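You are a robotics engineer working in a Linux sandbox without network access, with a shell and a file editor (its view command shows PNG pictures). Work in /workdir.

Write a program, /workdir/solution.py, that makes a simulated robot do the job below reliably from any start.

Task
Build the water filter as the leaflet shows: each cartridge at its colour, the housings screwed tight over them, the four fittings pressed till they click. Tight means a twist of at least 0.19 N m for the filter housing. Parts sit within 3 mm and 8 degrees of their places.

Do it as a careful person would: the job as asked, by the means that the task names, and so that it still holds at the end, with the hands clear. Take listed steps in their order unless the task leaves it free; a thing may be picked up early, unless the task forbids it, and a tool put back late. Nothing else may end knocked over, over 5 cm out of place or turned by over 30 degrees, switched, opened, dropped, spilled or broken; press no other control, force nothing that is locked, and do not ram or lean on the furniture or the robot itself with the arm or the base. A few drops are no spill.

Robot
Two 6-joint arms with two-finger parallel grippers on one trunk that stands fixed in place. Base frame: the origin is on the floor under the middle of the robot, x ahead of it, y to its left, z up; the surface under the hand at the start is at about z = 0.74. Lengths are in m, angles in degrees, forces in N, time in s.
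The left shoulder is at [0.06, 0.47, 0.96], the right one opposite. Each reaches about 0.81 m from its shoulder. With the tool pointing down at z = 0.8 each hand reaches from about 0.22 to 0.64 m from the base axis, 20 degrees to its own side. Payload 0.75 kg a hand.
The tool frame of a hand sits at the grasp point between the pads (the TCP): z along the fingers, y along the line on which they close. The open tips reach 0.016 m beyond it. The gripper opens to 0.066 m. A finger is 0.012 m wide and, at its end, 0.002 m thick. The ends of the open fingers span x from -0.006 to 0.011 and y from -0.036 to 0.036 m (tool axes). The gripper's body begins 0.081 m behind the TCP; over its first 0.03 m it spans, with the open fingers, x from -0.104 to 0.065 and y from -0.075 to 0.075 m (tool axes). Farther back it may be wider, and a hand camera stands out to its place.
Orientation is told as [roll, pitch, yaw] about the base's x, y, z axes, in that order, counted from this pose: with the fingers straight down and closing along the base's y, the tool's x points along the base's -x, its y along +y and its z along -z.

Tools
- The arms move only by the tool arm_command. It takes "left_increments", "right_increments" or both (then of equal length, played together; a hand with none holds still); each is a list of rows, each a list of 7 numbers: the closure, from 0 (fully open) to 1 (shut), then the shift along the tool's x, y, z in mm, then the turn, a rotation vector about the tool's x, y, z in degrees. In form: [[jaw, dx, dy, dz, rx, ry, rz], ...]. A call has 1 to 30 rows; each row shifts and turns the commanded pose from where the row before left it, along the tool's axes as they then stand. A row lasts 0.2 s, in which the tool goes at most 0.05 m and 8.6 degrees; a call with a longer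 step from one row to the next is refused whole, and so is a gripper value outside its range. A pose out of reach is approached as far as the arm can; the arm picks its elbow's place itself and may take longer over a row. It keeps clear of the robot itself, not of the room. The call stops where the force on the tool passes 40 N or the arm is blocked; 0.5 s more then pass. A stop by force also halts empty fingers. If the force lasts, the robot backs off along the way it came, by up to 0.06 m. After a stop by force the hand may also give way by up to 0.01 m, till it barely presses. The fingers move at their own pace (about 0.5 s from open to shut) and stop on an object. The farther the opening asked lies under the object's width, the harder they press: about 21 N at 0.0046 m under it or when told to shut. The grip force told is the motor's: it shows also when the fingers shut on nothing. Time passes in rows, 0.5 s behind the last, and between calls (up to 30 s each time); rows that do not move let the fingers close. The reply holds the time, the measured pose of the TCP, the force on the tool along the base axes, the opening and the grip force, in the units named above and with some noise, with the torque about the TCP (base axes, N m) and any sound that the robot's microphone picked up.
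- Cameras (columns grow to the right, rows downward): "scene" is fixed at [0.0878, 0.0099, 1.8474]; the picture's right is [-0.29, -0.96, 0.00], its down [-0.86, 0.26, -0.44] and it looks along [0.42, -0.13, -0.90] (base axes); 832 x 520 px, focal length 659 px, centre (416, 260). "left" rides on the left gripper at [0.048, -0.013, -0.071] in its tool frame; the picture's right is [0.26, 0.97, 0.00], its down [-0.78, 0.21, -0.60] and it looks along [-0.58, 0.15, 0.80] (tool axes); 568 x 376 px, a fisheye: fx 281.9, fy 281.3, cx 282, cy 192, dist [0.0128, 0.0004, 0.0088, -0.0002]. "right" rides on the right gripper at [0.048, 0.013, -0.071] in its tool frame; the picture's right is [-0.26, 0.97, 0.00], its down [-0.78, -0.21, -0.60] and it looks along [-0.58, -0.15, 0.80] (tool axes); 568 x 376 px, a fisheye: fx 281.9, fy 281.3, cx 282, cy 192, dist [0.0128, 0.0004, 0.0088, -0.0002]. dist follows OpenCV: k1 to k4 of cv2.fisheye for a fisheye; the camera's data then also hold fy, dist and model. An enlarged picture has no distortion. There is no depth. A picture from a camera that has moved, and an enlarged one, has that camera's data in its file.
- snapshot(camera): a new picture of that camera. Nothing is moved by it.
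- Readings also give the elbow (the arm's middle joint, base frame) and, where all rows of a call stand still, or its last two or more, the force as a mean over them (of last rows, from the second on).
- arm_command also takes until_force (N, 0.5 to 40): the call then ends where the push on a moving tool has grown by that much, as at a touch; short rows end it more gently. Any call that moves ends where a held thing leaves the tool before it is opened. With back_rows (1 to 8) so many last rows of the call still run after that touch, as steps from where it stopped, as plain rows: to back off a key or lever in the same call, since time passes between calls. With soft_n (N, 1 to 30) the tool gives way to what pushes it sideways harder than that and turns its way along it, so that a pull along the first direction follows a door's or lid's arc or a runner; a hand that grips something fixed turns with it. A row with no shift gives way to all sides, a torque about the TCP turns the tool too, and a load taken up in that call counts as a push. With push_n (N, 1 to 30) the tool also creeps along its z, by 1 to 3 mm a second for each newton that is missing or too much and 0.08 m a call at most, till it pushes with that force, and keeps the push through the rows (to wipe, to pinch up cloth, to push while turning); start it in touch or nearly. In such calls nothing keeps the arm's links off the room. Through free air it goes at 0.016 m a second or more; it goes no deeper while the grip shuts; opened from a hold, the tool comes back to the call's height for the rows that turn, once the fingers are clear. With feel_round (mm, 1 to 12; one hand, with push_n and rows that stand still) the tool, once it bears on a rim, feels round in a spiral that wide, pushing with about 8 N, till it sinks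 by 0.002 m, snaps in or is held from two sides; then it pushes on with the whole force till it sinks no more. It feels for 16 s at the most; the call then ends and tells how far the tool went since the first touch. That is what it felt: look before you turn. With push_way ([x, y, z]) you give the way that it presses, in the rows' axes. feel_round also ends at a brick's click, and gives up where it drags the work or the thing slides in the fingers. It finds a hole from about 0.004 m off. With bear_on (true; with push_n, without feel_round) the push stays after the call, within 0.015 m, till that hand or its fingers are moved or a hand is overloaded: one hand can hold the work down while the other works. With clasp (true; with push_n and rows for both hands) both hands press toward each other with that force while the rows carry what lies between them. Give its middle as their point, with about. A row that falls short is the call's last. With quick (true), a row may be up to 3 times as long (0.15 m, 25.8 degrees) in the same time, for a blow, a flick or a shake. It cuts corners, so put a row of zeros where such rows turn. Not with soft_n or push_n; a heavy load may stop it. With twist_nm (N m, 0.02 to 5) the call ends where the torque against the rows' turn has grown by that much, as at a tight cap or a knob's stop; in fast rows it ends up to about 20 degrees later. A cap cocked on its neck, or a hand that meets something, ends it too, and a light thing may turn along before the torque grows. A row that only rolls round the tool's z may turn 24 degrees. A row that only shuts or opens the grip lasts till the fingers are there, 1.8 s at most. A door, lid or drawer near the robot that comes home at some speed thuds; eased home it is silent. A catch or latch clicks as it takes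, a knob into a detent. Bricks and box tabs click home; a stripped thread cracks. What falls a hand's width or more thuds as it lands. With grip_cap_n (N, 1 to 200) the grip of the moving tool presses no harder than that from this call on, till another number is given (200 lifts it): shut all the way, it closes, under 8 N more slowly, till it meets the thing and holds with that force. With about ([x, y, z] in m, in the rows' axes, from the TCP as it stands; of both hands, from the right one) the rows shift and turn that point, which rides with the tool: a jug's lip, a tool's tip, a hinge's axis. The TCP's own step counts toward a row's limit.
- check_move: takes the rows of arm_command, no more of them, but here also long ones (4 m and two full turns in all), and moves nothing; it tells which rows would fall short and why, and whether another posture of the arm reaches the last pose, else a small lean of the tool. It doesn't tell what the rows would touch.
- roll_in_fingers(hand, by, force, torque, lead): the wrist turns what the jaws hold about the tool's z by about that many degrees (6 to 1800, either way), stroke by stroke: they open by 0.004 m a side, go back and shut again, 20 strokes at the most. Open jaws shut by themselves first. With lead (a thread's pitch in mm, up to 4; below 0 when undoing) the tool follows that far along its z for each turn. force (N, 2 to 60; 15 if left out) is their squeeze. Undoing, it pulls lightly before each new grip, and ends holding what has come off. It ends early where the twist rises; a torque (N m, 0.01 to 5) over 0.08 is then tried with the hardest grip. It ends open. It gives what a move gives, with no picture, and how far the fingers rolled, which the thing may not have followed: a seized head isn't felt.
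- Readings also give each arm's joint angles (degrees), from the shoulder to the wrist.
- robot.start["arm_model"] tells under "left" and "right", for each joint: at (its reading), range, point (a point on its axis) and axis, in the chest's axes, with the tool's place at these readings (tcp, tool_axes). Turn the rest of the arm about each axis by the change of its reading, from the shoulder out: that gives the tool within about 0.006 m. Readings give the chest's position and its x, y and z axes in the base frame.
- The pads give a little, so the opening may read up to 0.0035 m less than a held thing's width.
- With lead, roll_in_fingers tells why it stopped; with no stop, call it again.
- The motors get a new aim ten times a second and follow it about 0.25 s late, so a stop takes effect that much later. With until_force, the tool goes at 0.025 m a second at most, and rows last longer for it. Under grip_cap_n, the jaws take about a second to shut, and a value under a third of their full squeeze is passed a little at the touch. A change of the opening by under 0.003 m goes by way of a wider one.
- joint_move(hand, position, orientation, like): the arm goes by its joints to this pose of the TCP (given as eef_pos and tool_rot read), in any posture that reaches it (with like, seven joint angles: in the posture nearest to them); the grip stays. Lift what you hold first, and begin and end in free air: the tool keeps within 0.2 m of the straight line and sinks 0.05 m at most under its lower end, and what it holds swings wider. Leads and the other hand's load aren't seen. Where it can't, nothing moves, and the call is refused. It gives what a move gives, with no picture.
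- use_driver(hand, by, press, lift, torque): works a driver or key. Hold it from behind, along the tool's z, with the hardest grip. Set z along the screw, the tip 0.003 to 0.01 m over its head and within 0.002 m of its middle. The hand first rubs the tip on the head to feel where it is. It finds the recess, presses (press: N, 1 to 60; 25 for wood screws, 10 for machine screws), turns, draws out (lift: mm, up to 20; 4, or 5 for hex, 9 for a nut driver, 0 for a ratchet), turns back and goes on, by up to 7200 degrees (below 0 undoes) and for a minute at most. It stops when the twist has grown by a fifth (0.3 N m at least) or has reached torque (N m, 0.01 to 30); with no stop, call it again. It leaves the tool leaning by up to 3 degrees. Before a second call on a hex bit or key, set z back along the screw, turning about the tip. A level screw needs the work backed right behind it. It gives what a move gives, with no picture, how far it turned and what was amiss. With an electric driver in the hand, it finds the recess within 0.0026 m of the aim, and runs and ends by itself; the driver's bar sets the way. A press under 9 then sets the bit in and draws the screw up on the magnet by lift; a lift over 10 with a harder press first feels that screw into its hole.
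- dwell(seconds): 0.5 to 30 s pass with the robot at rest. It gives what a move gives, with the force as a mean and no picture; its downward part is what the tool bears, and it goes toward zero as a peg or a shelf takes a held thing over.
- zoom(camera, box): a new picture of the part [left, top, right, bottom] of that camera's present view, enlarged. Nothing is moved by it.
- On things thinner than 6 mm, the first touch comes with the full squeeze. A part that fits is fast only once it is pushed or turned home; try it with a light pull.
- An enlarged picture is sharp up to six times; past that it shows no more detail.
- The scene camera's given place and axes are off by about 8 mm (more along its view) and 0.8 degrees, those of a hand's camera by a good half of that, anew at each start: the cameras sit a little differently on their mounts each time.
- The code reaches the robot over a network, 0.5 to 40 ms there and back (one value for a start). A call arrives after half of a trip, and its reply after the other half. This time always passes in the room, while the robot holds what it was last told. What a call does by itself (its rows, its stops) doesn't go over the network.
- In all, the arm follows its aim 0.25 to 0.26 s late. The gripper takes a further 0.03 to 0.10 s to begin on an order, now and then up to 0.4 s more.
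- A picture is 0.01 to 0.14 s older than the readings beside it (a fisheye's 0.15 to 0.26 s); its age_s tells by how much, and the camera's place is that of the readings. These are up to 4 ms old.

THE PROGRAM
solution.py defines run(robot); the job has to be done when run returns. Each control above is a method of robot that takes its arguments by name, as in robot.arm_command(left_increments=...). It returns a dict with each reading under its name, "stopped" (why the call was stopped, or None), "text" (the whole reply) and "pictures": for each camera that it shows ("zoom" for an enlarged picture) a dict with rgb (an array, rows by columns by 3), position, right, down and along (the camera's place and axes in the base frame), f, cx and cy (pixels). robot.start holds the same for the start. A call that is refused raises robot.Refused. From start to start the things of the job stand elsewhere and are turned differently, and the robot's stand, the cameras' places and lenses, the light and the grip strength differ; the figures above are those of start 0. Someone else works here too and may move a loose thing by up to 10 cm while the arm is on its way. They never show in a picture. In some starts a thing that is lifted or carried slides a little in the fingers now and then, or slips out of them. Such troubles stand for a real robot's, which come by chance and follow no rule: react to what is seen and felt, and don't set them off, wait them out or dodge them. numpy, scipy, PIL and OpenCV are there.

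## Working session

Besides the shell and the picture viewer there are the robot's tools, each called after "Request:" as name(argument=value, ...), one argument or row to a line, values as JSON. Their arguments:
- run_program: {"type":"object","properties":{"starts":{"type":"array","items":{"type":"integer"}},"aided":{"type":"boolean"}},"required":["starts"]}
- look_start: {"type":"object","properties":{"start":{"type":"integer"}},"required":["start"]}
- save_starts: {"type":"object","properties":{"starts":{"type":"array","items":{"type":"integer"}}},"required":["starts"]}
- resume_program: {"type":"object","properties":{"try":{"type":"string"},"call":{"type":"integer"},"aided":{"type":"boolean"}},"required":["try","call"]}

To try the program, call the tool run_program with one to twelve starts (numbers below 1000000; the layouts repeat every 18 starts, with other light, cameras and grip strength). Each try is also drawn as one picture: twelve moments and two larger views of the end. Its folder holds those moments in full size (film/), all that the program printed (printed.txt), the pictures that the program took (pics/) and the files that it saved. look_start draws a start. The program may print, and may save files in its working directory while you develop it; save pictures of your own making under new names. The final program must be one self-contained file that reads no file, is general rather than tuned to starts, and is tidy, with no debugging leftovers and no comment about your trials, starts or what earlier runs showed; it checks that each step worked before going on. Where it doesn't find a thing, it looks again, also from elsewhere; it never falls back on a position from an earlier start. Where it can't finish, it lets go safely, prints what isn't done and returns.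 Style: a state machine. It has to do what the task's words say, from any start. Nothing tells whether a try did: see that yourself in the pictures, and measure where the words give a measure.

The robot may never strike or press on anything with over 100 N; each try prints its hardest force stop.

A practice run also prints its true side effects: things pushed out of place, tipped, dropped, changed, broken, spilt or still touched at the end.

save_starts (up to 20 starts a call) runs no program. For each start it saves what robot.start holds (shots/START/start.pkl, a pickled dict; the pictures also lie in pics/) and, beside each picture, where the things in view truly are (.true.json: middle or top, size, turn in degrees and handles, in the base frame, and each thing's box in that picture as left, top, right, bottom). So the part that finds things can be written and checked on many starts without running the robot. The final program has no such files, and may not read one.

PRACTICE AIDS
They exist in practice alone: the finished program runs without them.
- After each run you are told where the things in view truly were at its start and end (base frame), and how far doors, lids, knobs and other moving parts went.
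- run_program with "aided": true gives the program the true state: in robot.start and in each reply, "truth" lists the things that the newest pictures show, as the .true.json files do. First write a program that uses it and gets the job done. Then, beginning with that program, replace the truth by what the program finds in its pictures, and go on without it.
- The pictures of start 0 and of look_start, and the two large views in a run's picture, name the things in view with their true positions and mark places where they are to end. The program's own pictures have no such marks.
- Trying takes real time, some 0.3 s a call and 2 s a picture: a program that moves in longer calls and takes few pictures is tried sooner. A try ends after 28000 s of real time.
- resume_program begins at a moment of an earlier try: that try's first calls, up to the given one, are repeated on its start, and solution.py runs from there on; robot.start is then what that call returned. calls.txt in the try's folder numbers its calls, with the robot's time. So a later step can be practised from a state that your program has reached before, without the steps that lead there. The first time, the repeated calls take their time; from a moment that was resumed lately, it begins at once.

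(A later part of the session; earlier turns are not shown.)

```bash
cd /workdir; cat src/h_plan.py
```

```text
# ------------------------------------------------------------------------------------ grasps

PINCH = np.array([3.5, 0, 13]) * MM         # the point between the fingertips that takes a part
HOVER = 0.045
GRAZE = 2.5 * MM                            # so much a grasp may be missed by where the fingertips meet the table
AZIMUTHS = np.arange(24) * 15 * DEG
LEANS = np.array([0, *(side * lean for lean in (12, 24, 34, 43, 51, 58, 65, 77, 90, 103, 115, 124, 133, 142) for side in (1, -1))]) * DEG


@dataclass
class Grip:
    """Where the fingers pinch a part, in millimetres; with no closing line, anyhow across its axis."""
    centre: tuple
    width: float
    cost: float = 0.0
    closing: tuple = None
    azimuths: tuple = tuple(AZIMUTHS)


@dataclass
class Seat:
    """Where a part goes on the base, and how far it travels into that place; in millimetres."""
    place: tuple
    height: float
    depth: float
    turn: float = 0.0

    @property
    def pose(self):
        return frame(rot_z(self.turn), np.array([*self.place, self.height]) * MM)


ALONG_NOZZLE = tuple((half + angle) * DEG for half in (0, 180) for angle in (-15, -7, 0, 7, 15))
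PAST_NOZZLE = tuple((half + side * angle) * DEG for half in (0, 180) for side in (1, -1) for angle in (25, 31, 36, 41))
HOUSING_WIDTH = 54
CARTRIDGE_GRIPS = [Grip((0, 0, 72), 38.8), Grip((0, 0, 50), 38.8, 0.4)]
GRIPS = {SEDIMENT: CARTRIDGE_GRIPS, CARBON: CARTRIDGE_GRIPS, FINE: CARTRIDGE_GRIPS,
         HOUSING: [Grip((0, 0, height), HOUSING_WIDTH, cost) for height, cost in ((88, 0.0), (62, 0.3), (36, 0.9))],
         STOPPER: [Grip((0, 0, 22.5), 16.4)],
         KNOB: [Grip((0, 0, 12), 26.3), Grip((0, 0, 9.5), 19, 1.0, (0, 0, 1))],
         ELBOW: [Grip((0, 0, 30), 18, 0.0, None, ALONG_NOZZLE), Grip((0, 0, 34.5), 18, 0.5, None, PAST_NOZZLE), Grip((0, 0, 20.5), 18, 0.8),
                 Grip((8, 0, 30), 34, 0.1, (1, 0, 0)), Grip((0, 0, 19.5), 38.9, 0.6, (0, 0, 1))],
         SPOUT: [Grip((0, 0, 23), 24.9), Grip((0, 0, 48), 9, 1.0), Grip((0, 0, 70), 9, 1.4),
                 Grip((7.6, 0, 98.2), 9, 1.6, (-1, 0, 1)), Grip((26, 0, 105.8), 9, 1.8, (0, 0, 1)),
                 Grip((44.4, 0, 98.2), 9, 3.0, (1, 0, 1)), Grip((52, 0, 77), 9, 3.0, (1, 0, 0))]}
CARTRIDGE_SEATS = {kind: Seat(place, 9.7, 16) for kind, place in zip((SEDIMENT, CARBON, FINE), BOSSES)}
HOUSING_SEATS = [Seat(place, 7, 94) for place in BOSSES]
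FITTING_SEATS = {STOPPER: Seat(VENT, -12.4, 12.4), KNOB: Seat(TAP, 1.5, 12.5),
                 ELBOW: Seat(INLET, -13, 13, np.pi), SPOUT: Seat(OUTLET, -12.4, 12.4, -np.pi / 2)}


def leaned(azimuth, lean):
    """Tool axes with the fingers leaning from straight down toward this azimuth."""
    return rot_z(azimuth) @ rot_y(-lean) @ TOOL_DOWN


def raised(pose, height):
    return shift(UP * height) @ pose


def opening_for(width):
    return min(width + 0.014, OPEN)


def place_points(poses, points):
    return points @ np.swapaxes(poses[..., :3, :3], -1, -2) + poses[..., None, :3, 3]


class Grasps:
    """The ways to hold one kind of part, as tool poses in the part's frame.

    Grasps of one family hold the part alike: on a round part they differ only in azimuth.
    """

    def __init__(self, kind):
        rows = []
        for number, grip in enumerate(GRIPS[kind]):
            centres, radii, room = gripper_balls(grip.width * MM + 1 * MM)
            radii, pads = radii + (room - 2 * MM) * (room > 4.5 * MM), pad_points(grip.width * MM)
            if grip.closing is None:
                turns = [(k, leaned(azimuth, lean)) for k, lean in enumerate(LEANS) for azimuth in grip.azimuths]
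            else:
                turns = [(side, turn_onto(np.eye(3)[1], way * np.array(grip.closing)) @ leaned(0, lean))
                         for side, way in enumerate((1, -1)) for lean in np.arange(45) * 8 * DEG]
            for k, axes in turns:
                pose = frame(axes, np.array(grip.centre) * MM - axes @ PINCH)
                if np.all(kind.shape.distance(apply(pose, centres)) > radii - 0.3 * MM):
                    askew = max(-kind.shape.distance(apply(pose, pads)).min() / MM - 0.2, 0)        # a pad meets it off the pinch
                    rows.append((pose, grip.width * MM, number * len(LEANS) + k if kind.round else len(rows), grip.cost + askew))
        self.kind = kind
        self.poses, self.widths, self.families, self.costs = (np.array(column) for column in zip(*rows))
        self.ways_in = {}

    def way_in(self, up):
        """Which grasps the open fingers reach from above, when this direction of the part is up."""
        key = tuple(np.round(up, 2))
        if key not in self.ways_in:
            free = (self.poses[:, :3, 2] @ up < -0.33) & (np.abs(self.poses[:, :3, 1] @ up) < 0.4)
            for width in np.unique(self.widths):
                centres, radii, _ = gripper_balls(opening_for(width))
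                for lift in (0, 0.012, 0.026, HOVER):
                    some = free & (self.widths == width)
                    points = place_points(self.poses[some], centres) + up * lift
                    free[some] = np.all(self.kind.shape.distance(points) > radii + 1.5 * MM, 1)
            self.ways_in[key] = free
        return self.ways_in[key]

    def by_family(self, costs):
        least = np.full((*costs.shape[:-1], self.families.max() + 1), np.inf)
        np.minimum.at(least.T, self.families, costs.T)
        return least


# ---------------------------------------------------------------------------------- planning

@dataclass
class Stop:
    """A place to put a part."""
    support: Thing          # what the part is put on or in; None for the table or the board's top
    local: np.ndarray       # the part's pose there, in the frame of that support
    depth: float            # how far it travels into its place
    slant: np.ndarray = None        # how it may be out of line on its way in, in its own frame

    @property
    def pose(self):
        pose = self.local if self.support is None else self.support.pose @ self.local
        return pose if self.slant is None else pose @ self.slant


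@dataclass
class Leg:
    """One pick and place."""
    cost: float
    arm: Arm
    thing: Thing
    grasp: np.ndarray       # the tool's pose in the part's frame
    width: float
    stop: Stop
    origin: Stop            # where the part was taken from
    failures: int = 0


@dataclass
class Stroke:
    """An arc through which one hand can turn a housing."""
    arm: Arm
    place: tuple
    lean: float
    first: float            # azimuths in the frame of the base; the hand turns from first down to last
    last: float
    at: float               # where it is now


class Planner:
    def __init__(self, world):
        self.world = world
        self.grasps = {kind: Grasps(kind) for kind in GRIPS}
        self.barred = []        # arms and tool poses at which a pick failed
        self.awkward = []       # a part is listed each time that no grasp on it had room
        self.uneven = []        # places where a part met something before it was down

    # -- clearance

    def clearance(self, centres, radii, obstacles):
        """For each set of balls, the least gap to the table and to the obstacles, up to 3 cm."""
        gaps = np.minimum(centres[..., 2] - TABLE - radii, 0.03)
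        radii = np.broadcast_to(radii, gaps.shape)
        low = centres - (radii + 0.03)[..., None]
        high = centres + (radii + 0.03)[..., None]
        for shape, pose in obstacles:
            points = apply(pose, shape.points)
            near = low[..., 2] < points[:, 2].max(initial=0)
            near[near] = np.all((low[near] < points.max(0, initial=-9)) & (high[near] > points.min(0, initial=9)), -1)
            gaps[near] = np.minimum(gaps[near], shape.distance(apply(inverse(pose), centres[near])) - radii[near])
        return gaps.min(-1)

    def obstacles(self, *left_out):
        world = self.world
        things = [(thing.shape, thing.pose) for thing in world.known(*left_out)]
        return things + [(TRUNK, np.eye(4)), (world.clothes if world.board.known else UNSEEN, np.eye(4))]

    @staticmethod
    def assembled(base_pose, kind):
        """The base at this pose as it is built when such a part's turn comes, as obstacles."""
        seats = [(HOUSING, seat) for seat in HOUSING_SEATS] + list(FITTING_SEATS.items())
        count = 3 + list(FITTING_SEATS).index(kind) if kind in FITTING_SEATS else 3 * (kind is HOUSING)
        return [(BASE.shape, base_pose)] + [(earlier.shape, base_pose @ seat.pose) for earlier, seat in seats[:count]]

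    def strain(self, arm, tools, lifts):
        """The cost of the arm's postures at these tool poses and straight above them."""
        costs = np.zeros(len(tools))
        for lift in lifts:
            live = np.isfinite(costs)
            angles = joint_angles(arm.shoulder, raised(tools[live], lift)) - arm.errors[:6]
            margin = joint_margin(angles)
            cost = np.maximum(1 - margin / (14 * DEG), 0) ** 2 + 0.1 * np.abs(angles[:, 3]) + 0.04 * np.abs(angles[:, 5])
            cost += 2 * np.maximum((STRAIGHT - angles[:, 2]) / (STRAIGHT - JOINT_LOW[2]), 0) ** 2
            costs[live] = np.maximum(costs[live], np.where(margin > 0, cost, np.inf))
        return costs

    def daring(self, thing):
        return 1 + 0.5 * min(self.awkward.count(thing), 3)

    def tool_costs(self, arm, tools, width, obstacles, lift, daring=0):
        """The cost of taking or leaving a part at each tool pose; infinite where it can't be done.

        The more daring, the less room the hand keeps.
        """
        costs = self.strain(arm, tools, (lift, 0.0)) + 0.5 * (0.9 + tools[:, 2, 2]).clip(0)
        centres, radii, room = gripper_balls(opening_for(width))
        radii = radii + room - daring * np.maximum(room / 2, 2 * MM)
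        some = np.nonzero(np.isfinite(costs))[0]
        for chunk in np.array_split(some, len(some) // 4000 + 1):
            points = place_points(tools[chunk], centres)
            clear = self.clearance(points, radii, obstacles) > 0
            spare = self.clearance(points[clear, 12:], radii[12:], obstacles)
            costs[chunk[clear]] += 1.2 * np.maximum(1 - spare / 0.012, 0) ** 2
            costs[chunk[~clear]] = np.inf
        return costs

    def grasp_costs(self, arm, kind, poses, obstacles, lift, daring):
        """The cost of each grasp on a part at each of the poses."""
        grasps = self.grasps[kind]
        costs = np.full((len(poses), len(grasps.poses)), np.inf)
        open_ways = np.array([grasps.way_in(pose[2, :3]) for pose in poses])
        for width in np.unique(grasps.widths):
            at, which = np.nonzero(open_ways & (grasps.widths == width))
            costs[at, which] = self.tool_costs(arm, poses[at] @ grasps.poses[which], width, obstacles, lift, daring)
        return costs + grasps.costs + 6 * (poses[:, 2, :3] @ grasps.poses[:, :3, 1].T) ** 2

    # -- pick and place

    def free_spots(self, thing, obstacles):
        """A few level places with room to put the thing down: near each arm, and between them."""
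        world = self.world
        x, y = np.meshgrid(np.arange(-0.29, 0.3, 0.02), np.arange(-0.15, 0.27, 0.02))
        spots = apply(world.board.pose, np.column_stack([x.ravel(), y.ravel(), 0 * x.ravel()]))
        rings = np.vstack([circle(UP, 12)[0] * share for share in (0.2, 0.6, 1)])
        levels = world.level(spots[:, None] + rings * (thing.radius + 0.008))
        spots[:, 2] = levels[:, 0] + 0.01
        room = np.min([shape.distance(apply(inverse(pose), spots)) for shape, pose in obstacles if shape is not BOARD.shape], 0)
        good = (np.ptp(levels, axis=1) == 0) & (room > thing.radius + 0.015)
        for place in self.uneven:
            good &= norm((spots - place)[:, :2]) > 0.05
        spots, room = spots[good], np.minimum(room[good] - thing.radius, 0.06) + 0.5 * np.minimum(spots[good, 0] - 0.32, 0)
        reaches = [norm((spots - arm.shoulder)[:, :2]) for arm in world.arms]
        chosen = [Fitter.distinct(spots[np.argsort(weight * np.maximum(reach - 0.42, 0) - room)], np.eye(3), 0.07, count)
                  for reach, weight, count in ((np.maximum(*reaches), 1.0, 3), (np.minimum(*reaches), 0.3, 8))]
        return Fitter.distinct(np.vstack(chosen), np.eye(3), 0.03, 10) - UP * 0.01

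    def level_stops(self, thing, obstacles):
        """Places for laying or standing the thing on the board or the table."""
        kind, spots, stops = thing.kind, self.free_spots(thing, obstacles), []
        for rest, odds in kind.rests:
            upright = rest[2, 2] > 0.99
            if odds > -0.1 and (upright or not kind.round or thing.pose[2, 2] < 0.7):
                for spot in spots:
                    for yaw in [0.0] if upright else AZIMUTHS[::2]:
                        pose = frame(rot_z(yaw) @ rest, spot) @ shift(-thing.pivot)
                        stops.append(Stop(None, raised(pose, spot[2] - apply(pose, thing.shape.points)[:, 2].min()), 0.0))
        return self.with_room(thing, stops, obstacles)

    def hole_stops(self, thing, obstacles):
        """Places for standing the thing in a hole of the board's blocks."""
        if thing.kind not in (STOPPER, ELBOW, SPOUT):
            return []
        depth = FITTING_SEATS[thing.kind].depth * MM
        stops = [Stop(self.world.board, frame(rot_z(yaw), hole - UP * depth), depth)
                 for hole in np.array(HOLDERS) * MM for yaw in ([0.0] if thing.kind.round else AZIMUTHS[::2])]
        return self.with_room(thing, stops, obstacles)

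    def with_room(self, thing, stops, obstacles):
        others = [entry for entry in obstacles if entry[0] is not BOARD.shape]
        points = place_points(np.array([stop.pose for stop in stops]).reshape(-1, 4, 4), thing.shape.points)
        gaps = self.clearance(np.maximum(points, (-9, -9, TABLE + 0.01)), 0.0, others)
        return [stop for stop, gap in zip(stops, gaps) if gap > 0.008]

    def costs_at(self, kind, poses, obstacles, lift=HOVER, daring=0):
        """The cost of each grasp for each arm, on a part at each of the poses."""
        return np.array([self.grasp_costs(arm, kind, np.array(poses), obstacles, lift, daring) for arm in self.world.arms])

    def stop_costs(self, kind, stops, obstacles, daring):
        costs = self.costs_at(kind, [stop.pose for stop in stops], obstacles)
        for level in np.arange(1, daring + 0.1, 0.5):
            grazing = [raised(stop.pose, GRAZE) for stop in stops]
            costs = np.minimum(costs, self.costs_at(kind, grazing, obstacles, 0.025, level) + 3 * level)
        return costs

    def seat_costs(self, kind, seat, obstacles):
        costs = self.costs_at(kind, [self.world.base.pose @ seat.pose], obstacles, seat.depth * MM + 0.025)
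        pinches = place_points(self.grasps[kind].poses, PINCH[None])[:, 0]
        return costs + 4 * (norm(pinches[:, :2]) > 0.03)        # too far aside to press with

    def start_costs(self, thing, obstacles, daring=None):
        """The cost of each grasp on the part where it is; those like ones that failed there cost more."""
        grasps = self.grasps[thing.kind]
        costs = self.stop_costs(thing.kind, [Stop(None, thing.pose, 0.0)], obstacles, daring or self.daring(thing))[:, 0]
        for arm, tool in self.barred:
            if norm(tool[:3, 3] - thing.middle) < thing.radius + 0.02:
                alike = np.sum(grasps.poses[:, :3, :3] * (thing.pose[:3, :3].T @ tool[:3, :3]), (1, 2)) > 2.85
                costs[self.world.arms.index(arm), alike] += 1.5
        return costs

    def costs_onward(self, kind, stops, at_stops, at_seat):
        """The least cost of bringing a part from each of the stops to its seat, by way of others if need be."""
        grasps = self.grasps[kind]
        between, last = grasps.by_family(at_stops), grasps.by_family(at_seat)
        fees = np.array([2.0 + (stop.support is None) * ((stop.local[2, 2] < 0.99) * kind.round + 2 * (kind is STOPPER)) for stop in stops])
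        onward = last
        for _ in range(3):
            costs = (between + onward).min((0, 2)) + fees
            onward = np.minimum(last, (between + costs[:, None]).min(1, keepdims=True))
        return costs

    def cheapest_leg(self, thing, starts, stops, at_stops, onward):
        """The leg to one of the stops that costs least, with what is to follow from there; or None."""
        grasps = self.grasps[thing.kind]
        totals = grasps.by_family(starts)[:, None] + grasps.by_family(at_stops) + np.array(onward)[:, None]
        if not np.isfinite(totals.min()):
            return None
        arm, number, family = np.unravel_index(totals.argmin(), totals.shape)
        pick, put = (np.where(grasps.families == family, costs, np.inf).argmin() for costs in (starts[arm], at_stops[arm, number]))
        stop = stops[number]
        stop.local = stop.local @ grasps.poses[put] @ inverse(grasps.poses[pick])
        return Leg(totals.min(), self.world.arms[arm], thing, grasps.poses[pick], grasps.widths[pick], stop, Stop(None, thing.pose, 0.0))

    def next_leg(self, thing, seat):
        """The first leg of the cheapest way to bring the thing to its seat, or None."""
        obstacles, goal = self.obstacles(thing), Stop(self.world.base, seat.pose, seat.depth * MM)
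        starts, at_seat = self.start_costs(thing, obstacles), self.seat_costs(thing.kind, seat, obstacles)
        legs = [self.cheapest_leg(thing, starts, [goal], at_seat, [0.0])]
        if starts.min() < np.inf and at_seat.min() < np.inf and (legs[0] is None or legs[0].cost > 2.5):
            stops = self.level_stops(thing, obstacles) + self.hole_stops(thing, obstacles)
            if stops:
                at_stops = self.stop_costs(thing.kind, stops, obstacles, int(starts.min() > 3))
                legs.append(self.cheapest_leg(thing, starts, stops, at_stops, self.costs_onward(thing.kind, stops, at_stops, at_seat)))
        return min(filter(None, legs), key=lambda leg: leg.cost, default=None)

    def in_its_turn(self, thing):
        """The obstacles that there will be when this part's turn comes."""
        return self.obstacles(thing) + self.assembled(self.world.base.pose, thing.kind)[1:] * (thing.kind in FITTING_SEATS)

    def is_crowded(self, thing, move):
        """Whether a loose part will be hard to take once the board has moved and the housings stand."""
        with self.world.supposing(move):
            if self.world.base.distance(thing.points).min() > 0.12 and thing.points[:, 0].min() > 0.3:
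                return False
            later = self.start_costs(thing, self.in_its_turn(thing), 1).min()
        return later > 2.5 and later >= self.start_costs(thing, self.obstacles(thing), 1).min() + 1

    def leg_aside(self, thing, seat, keep_out, move):
        """A leg that puts the thing clear of these shapes, where it is well placed once the board has moved."""
        world, kind = self.world, thing.kind
        starts = self.start_costs(thing, self.obstacles(thing))
        with world.supposing(move):
            later = self.in_its_turn(thing)
            stops = self.level_stops(thing, later + [(shape, shift(move)) for shape in keep_out]) + self.hole_stops(thing, later)
            if move.any():
                stops = [stop for stop in stops if world.level(stop.pose[None, :3, 3])[0] > TABLE]
            if not stops:
                return None
            at_seat = self.seat_costs(kind, seat, self.assembled(world.base.pose, kind)[:None if kind in FITTING_SEATS else 1])
            onward = self.costs_onward(kind, stops, self.stop_costs(kind, stops, later, 1), np.minimum(at_seat, 30))
        if move.any():      # beside a hand there is room for a low part in the long block, and no more
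            onward[[stop.support is not None and (stop.local[0, 3] > 0 or kind is SPOUT) for stop in stops]] = np.inf
        stops = [stop if stop.support else Stop(None, shift(-move) @ stop.local, 0.0) for stop in stops]
        return self.cheapest_leg(thing, starts, stops, self.stop_costs(kind, stops, self.obstacles(thing), 1), onward)

    def fit_stop(self, leg, stops, fees=(0.0,)):
        """The best of the stops for the part as it now sits in the hand, or None."""
        thing = leg.thing
        spins = [(0.3 * (k > 0), frame(rot_z(k * 7.5 * DEG))) for k in range(48 if thing.kind.round else 1)]
        slants = [(0.4 * abs(angle), frame(rot(thing.local[1, :3] * angle * DEG))) for angle in (0, 2.5, -2.5, 5, -5)]
        options = [(fee + turning + leaning, Stop(stop.support, stop.local @ spin, stop.depth, slant))
                   for stop, fee in zip(stops, fees) for turning, spin in spins
                   for leaning, slant in (slants if stop.depth and thing.kind in FITTING_SEATS else slants[:1])]
        costs, stops = zip(*options)
        tools = raised(np.array([stop.pose for stop in stops]) @ inverse(thing.local), GRAZE)
        costs += self.tool_costs(leg.arm, tools, leg.width, self.obstacles(thing), max(stop.depth for stop in stops) + 0.015, 1)
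        return stops[costs.argmin()] if np.isfinite(costs.min()) else None

    def other_stop(self, leg, seat, holes):
        """The best place for a held part that can't go where it was meant to, or None."""
        thing, kind, obstacles = leg.thing, leg.thing.kind, self.obstacles(leg.thing)
        stops = self.level_stops(thing, obstacles) + (self.hole_stops(thing, obstacles) if holes else [])
        onward = []
        if stops:
            onward = self.costs_onward(kind, stops, self.stop_costs(kind, stops, obstacles, 1), self.seat_costs(kind, seat, obstacles))
        return self.fit_stop(leg, stops + [leg.origin], np.append(np.minimum(onward, 20), 20))

    # -- screwing

    @staticmethod
    def screw_grasp(place, lean, azimuth):
        """The tool's pose on a housing, in the frame of the base."""
        axes = leaned(azimuth, lean)
        return frame(axes, np.array([*place, 93]) * MM - axes @ (PINCH * (lean != 0, 1, 1)))

    def best_stroke(self, base_pose, place, obstacles):
        """The widest arc, leaning the hand no more than pays."""
        centres, radii, room = gripper_balls(OPEN)
        step, best, merit = 5 * DEG, None, 0.0
        azimuths = np.arange(-72, 73) * step
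        for lean in np.array([0, 14, 22, 30, 38, 46, 54, 62]) * DEG:
            tools = base_pose @ np.array([self.screw_grasp(place, lean, azimuth) for azimuth in azimuths[:72]])
            clear = self.clearance(place_points(tools, centres), radii + room, obstacles) > 0
            for arm in self.world.arms:
                angles = joint_angles(arm.shoulder, tools) - arm.errors[:6]
                good = clear & (joint_margin(angles) > 3 * DEG) & np.isfinite(self.strain(arm, tools, (0.035,)))
                length = 0
                for k in range(len(azimuths)):
                    smooth = np.abs(angles[k % 72] - angles[(k - 1) % 72]).max() < 3 * step
                    length = (length + 1 if smooth else 1) if good[k % 72] else 0
                    if (length - 1) * step * (1 - 0.25 * lean) > merit:
                        best = Stroke(arm, place, lean, azimuths[k], azimuths[k - length + 1], azimuths[k])
                        merit = (length - 1) * step * (1 - 0.25 * lean)
        return best

    # -- ways through the air

    def arm_clearance(self, arm, postures, obstacles):
        """The tool's places, and the least gap round the forearm, the hand and what it holds."""
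        centres, radii, _ = gripper_balls(arm.gap)
        if arm.held is not None:
            centres = np.vstack([centres, apply(arm.held.local, arm.held.shape.points[::2])])
        links = [chain(arm.shoulder, angles) for angles in postures]
        tools = np.array([tool for tool, _, _ in links])
        forearms = np.array([np.linspace(places[2], places[3], 6) for _, _, places in links])
        radii = np.concatenate([[0.045] * 6, radii, np.zeros(len(centres) - len(radii))])
        return tools[:, :3, 3], self.clearance(np.concatenate([forearms, place_points(tools, centres)], 1), radii, obstacles)

    def waypoints(self, arm, angles):
        """Postures above, behind and beside this one."""
        tool = chain(arm.shoulder, angles)[0]
        back = -rot_z(angles[0])[:, 0]
        steps = [UP * rise + back * inward for rise, inward in ((0.04, 0), (0.09, 0), (0.16, 0), (0.04, 0.04), (0.09, 0.07), (0.17, 0.14))]
        steps += [-tool[:3, 2] * length for length in (0.04, 0.08)] + list(0.05 * circle(UP, 6)[0])
        postures = [joint_angles(arm.shoulder, shift(step) @ tool) for step in steps]
        postures.append(np.array([angles[0], -12 * DEG, 82 * DEG, 0, 85 * DEG, angles[5] / 2]))
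        return [posture for posture in postures if joint_margin(posture) > 0]

    def route(self, arm, goal):
        """Postures that lead to the goal clear of everything, or None."""
        others = [(other.shape(), np.eye(4)) for other in self.world.arms if other is not arm]
        obstacles = self.obstacles(arm.held) + others
        nodes = np.array([arm.angles, goal, *self.waypoints(arm, arm.angles), *self.waypoints(arm, goal)])
        ends, end_gaps = self.arm_clearance(arm, nodes[:2], obstacles)
        for margin, ramp in ((0.028, 0.3), (0.012, 0.1), (0.005, 0.0), (0.0, -0.1), (-0.005, -0.1)):
            lengths = norm((nodes[:, None] - nodes) * (2, 2, 1.5, 1, 1, 0.7)) + 0.25
            checked = set()
            while True:
                total, before = dijkstra(lengths, indices=0, return_predecessors=True)
                if not np.isfinite(total[1]):
                    break
                path = [1]
                while path[0] != 0:
                    path.insert(0, before[path[0]])
                for a, b in zip(path, path[1:]):
                    if (a, b) not in checked:
                        postures = np.linspace(nodes[a], nodes[b], int(lengths[a, b] / 0.06) + 2)
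                        places, gaps = self.arm_clearance(arm, postures, obstacles)
                        needed = (end_gaps + ramp * norm(places[:, None] - ends)).min(1).clip(max=margin) - 2 * MM
                        if np.any(gaps < needed):
                            lengths[a, b] = np.inf
                            break
                        checked.add((a, b))
                else:
                    return list(nodes[path[1:]])
        return None

    def parking(self, arm):
        """A posture at the arm's side: close in, or low and far out if it would hide the table from the scene camera."""
        close, far = np.array([(72, -18, 102, 0, 96, 0), (95, 22, 85, 0, 70, 0)]) * DEG * (np.sign(arm.shoulder[1]), 1, 1, 1, 1, 1)
        table = np.array([(x, y, TABLE) for x in np.arange(0.25, 0.8, 0.025) for y in np.arange(-0.5, 0.26, 0.025)])
        hidden = [arm.shape(posture).hides(self.world.camera.pose[:3, 3], table, 0.0).mean() for posture in (close, far)]
        return far if hidden[0] > hidden[1] + 0.03 else close

    def viewpoint(self, arm, target, distance, earlier=()):
        """A posture from which the hand camera sees the target, unlike the earlier ones; or None."""
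        lens = arm.camera.local
        sight = unit(lens[:3, 2] - 0.35 * lens[:3, 1])      # past the fingertips
        axes = [leaned(azimuth, lean * DEG) for azimuth in AZIMUTHS[::2] for lean in (-35, -18, 0, 18, 35, 50, 65)]
        tools = np.array([frame(turn, target - turn @ (lens[:3, 3] + sight * distance * far)) for turn in axes for far in (1, 1.3, 1.7)])
        postures = joint_angles(arm.shoulder, tools)
        eyes = place_points(tools, lens[None, :3, 3])[:, 0]
        rays = unit(target - eyes)
        costs = 0.25 * norm(postures - arm.angles) + 2 * norm(eyes - target) / distance + 2.5 * rays[:, 2]
        for posture in earlier:
            costs += 3 * np.exp(-norm(postures - posture) ** 2 / 0.8)
        for thing in self.world.known(arm.held):
            if thing.distance(target[None])[0] > 2 * MM:
                back = inverse(thing.pose)
                costs += 3 * thing.shape.hides(apply(back, target), apply(back, eyes), 0.005)
        good = np.nonzero((joint_margin(postures) > 4 * DEG) & (rays[:, 2] < -0.35))[0]
        obstacles = self.obstacles(arm.held)
        for k in good[np.argsort(costs[good])]:
            if self.arm_clearance(arm, postures[k:k + 1], obstacles)[1][0] > 0.028 and tools[k, 2, 3] > TABLE + 0.14:
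                return postures[k]
        return None
```

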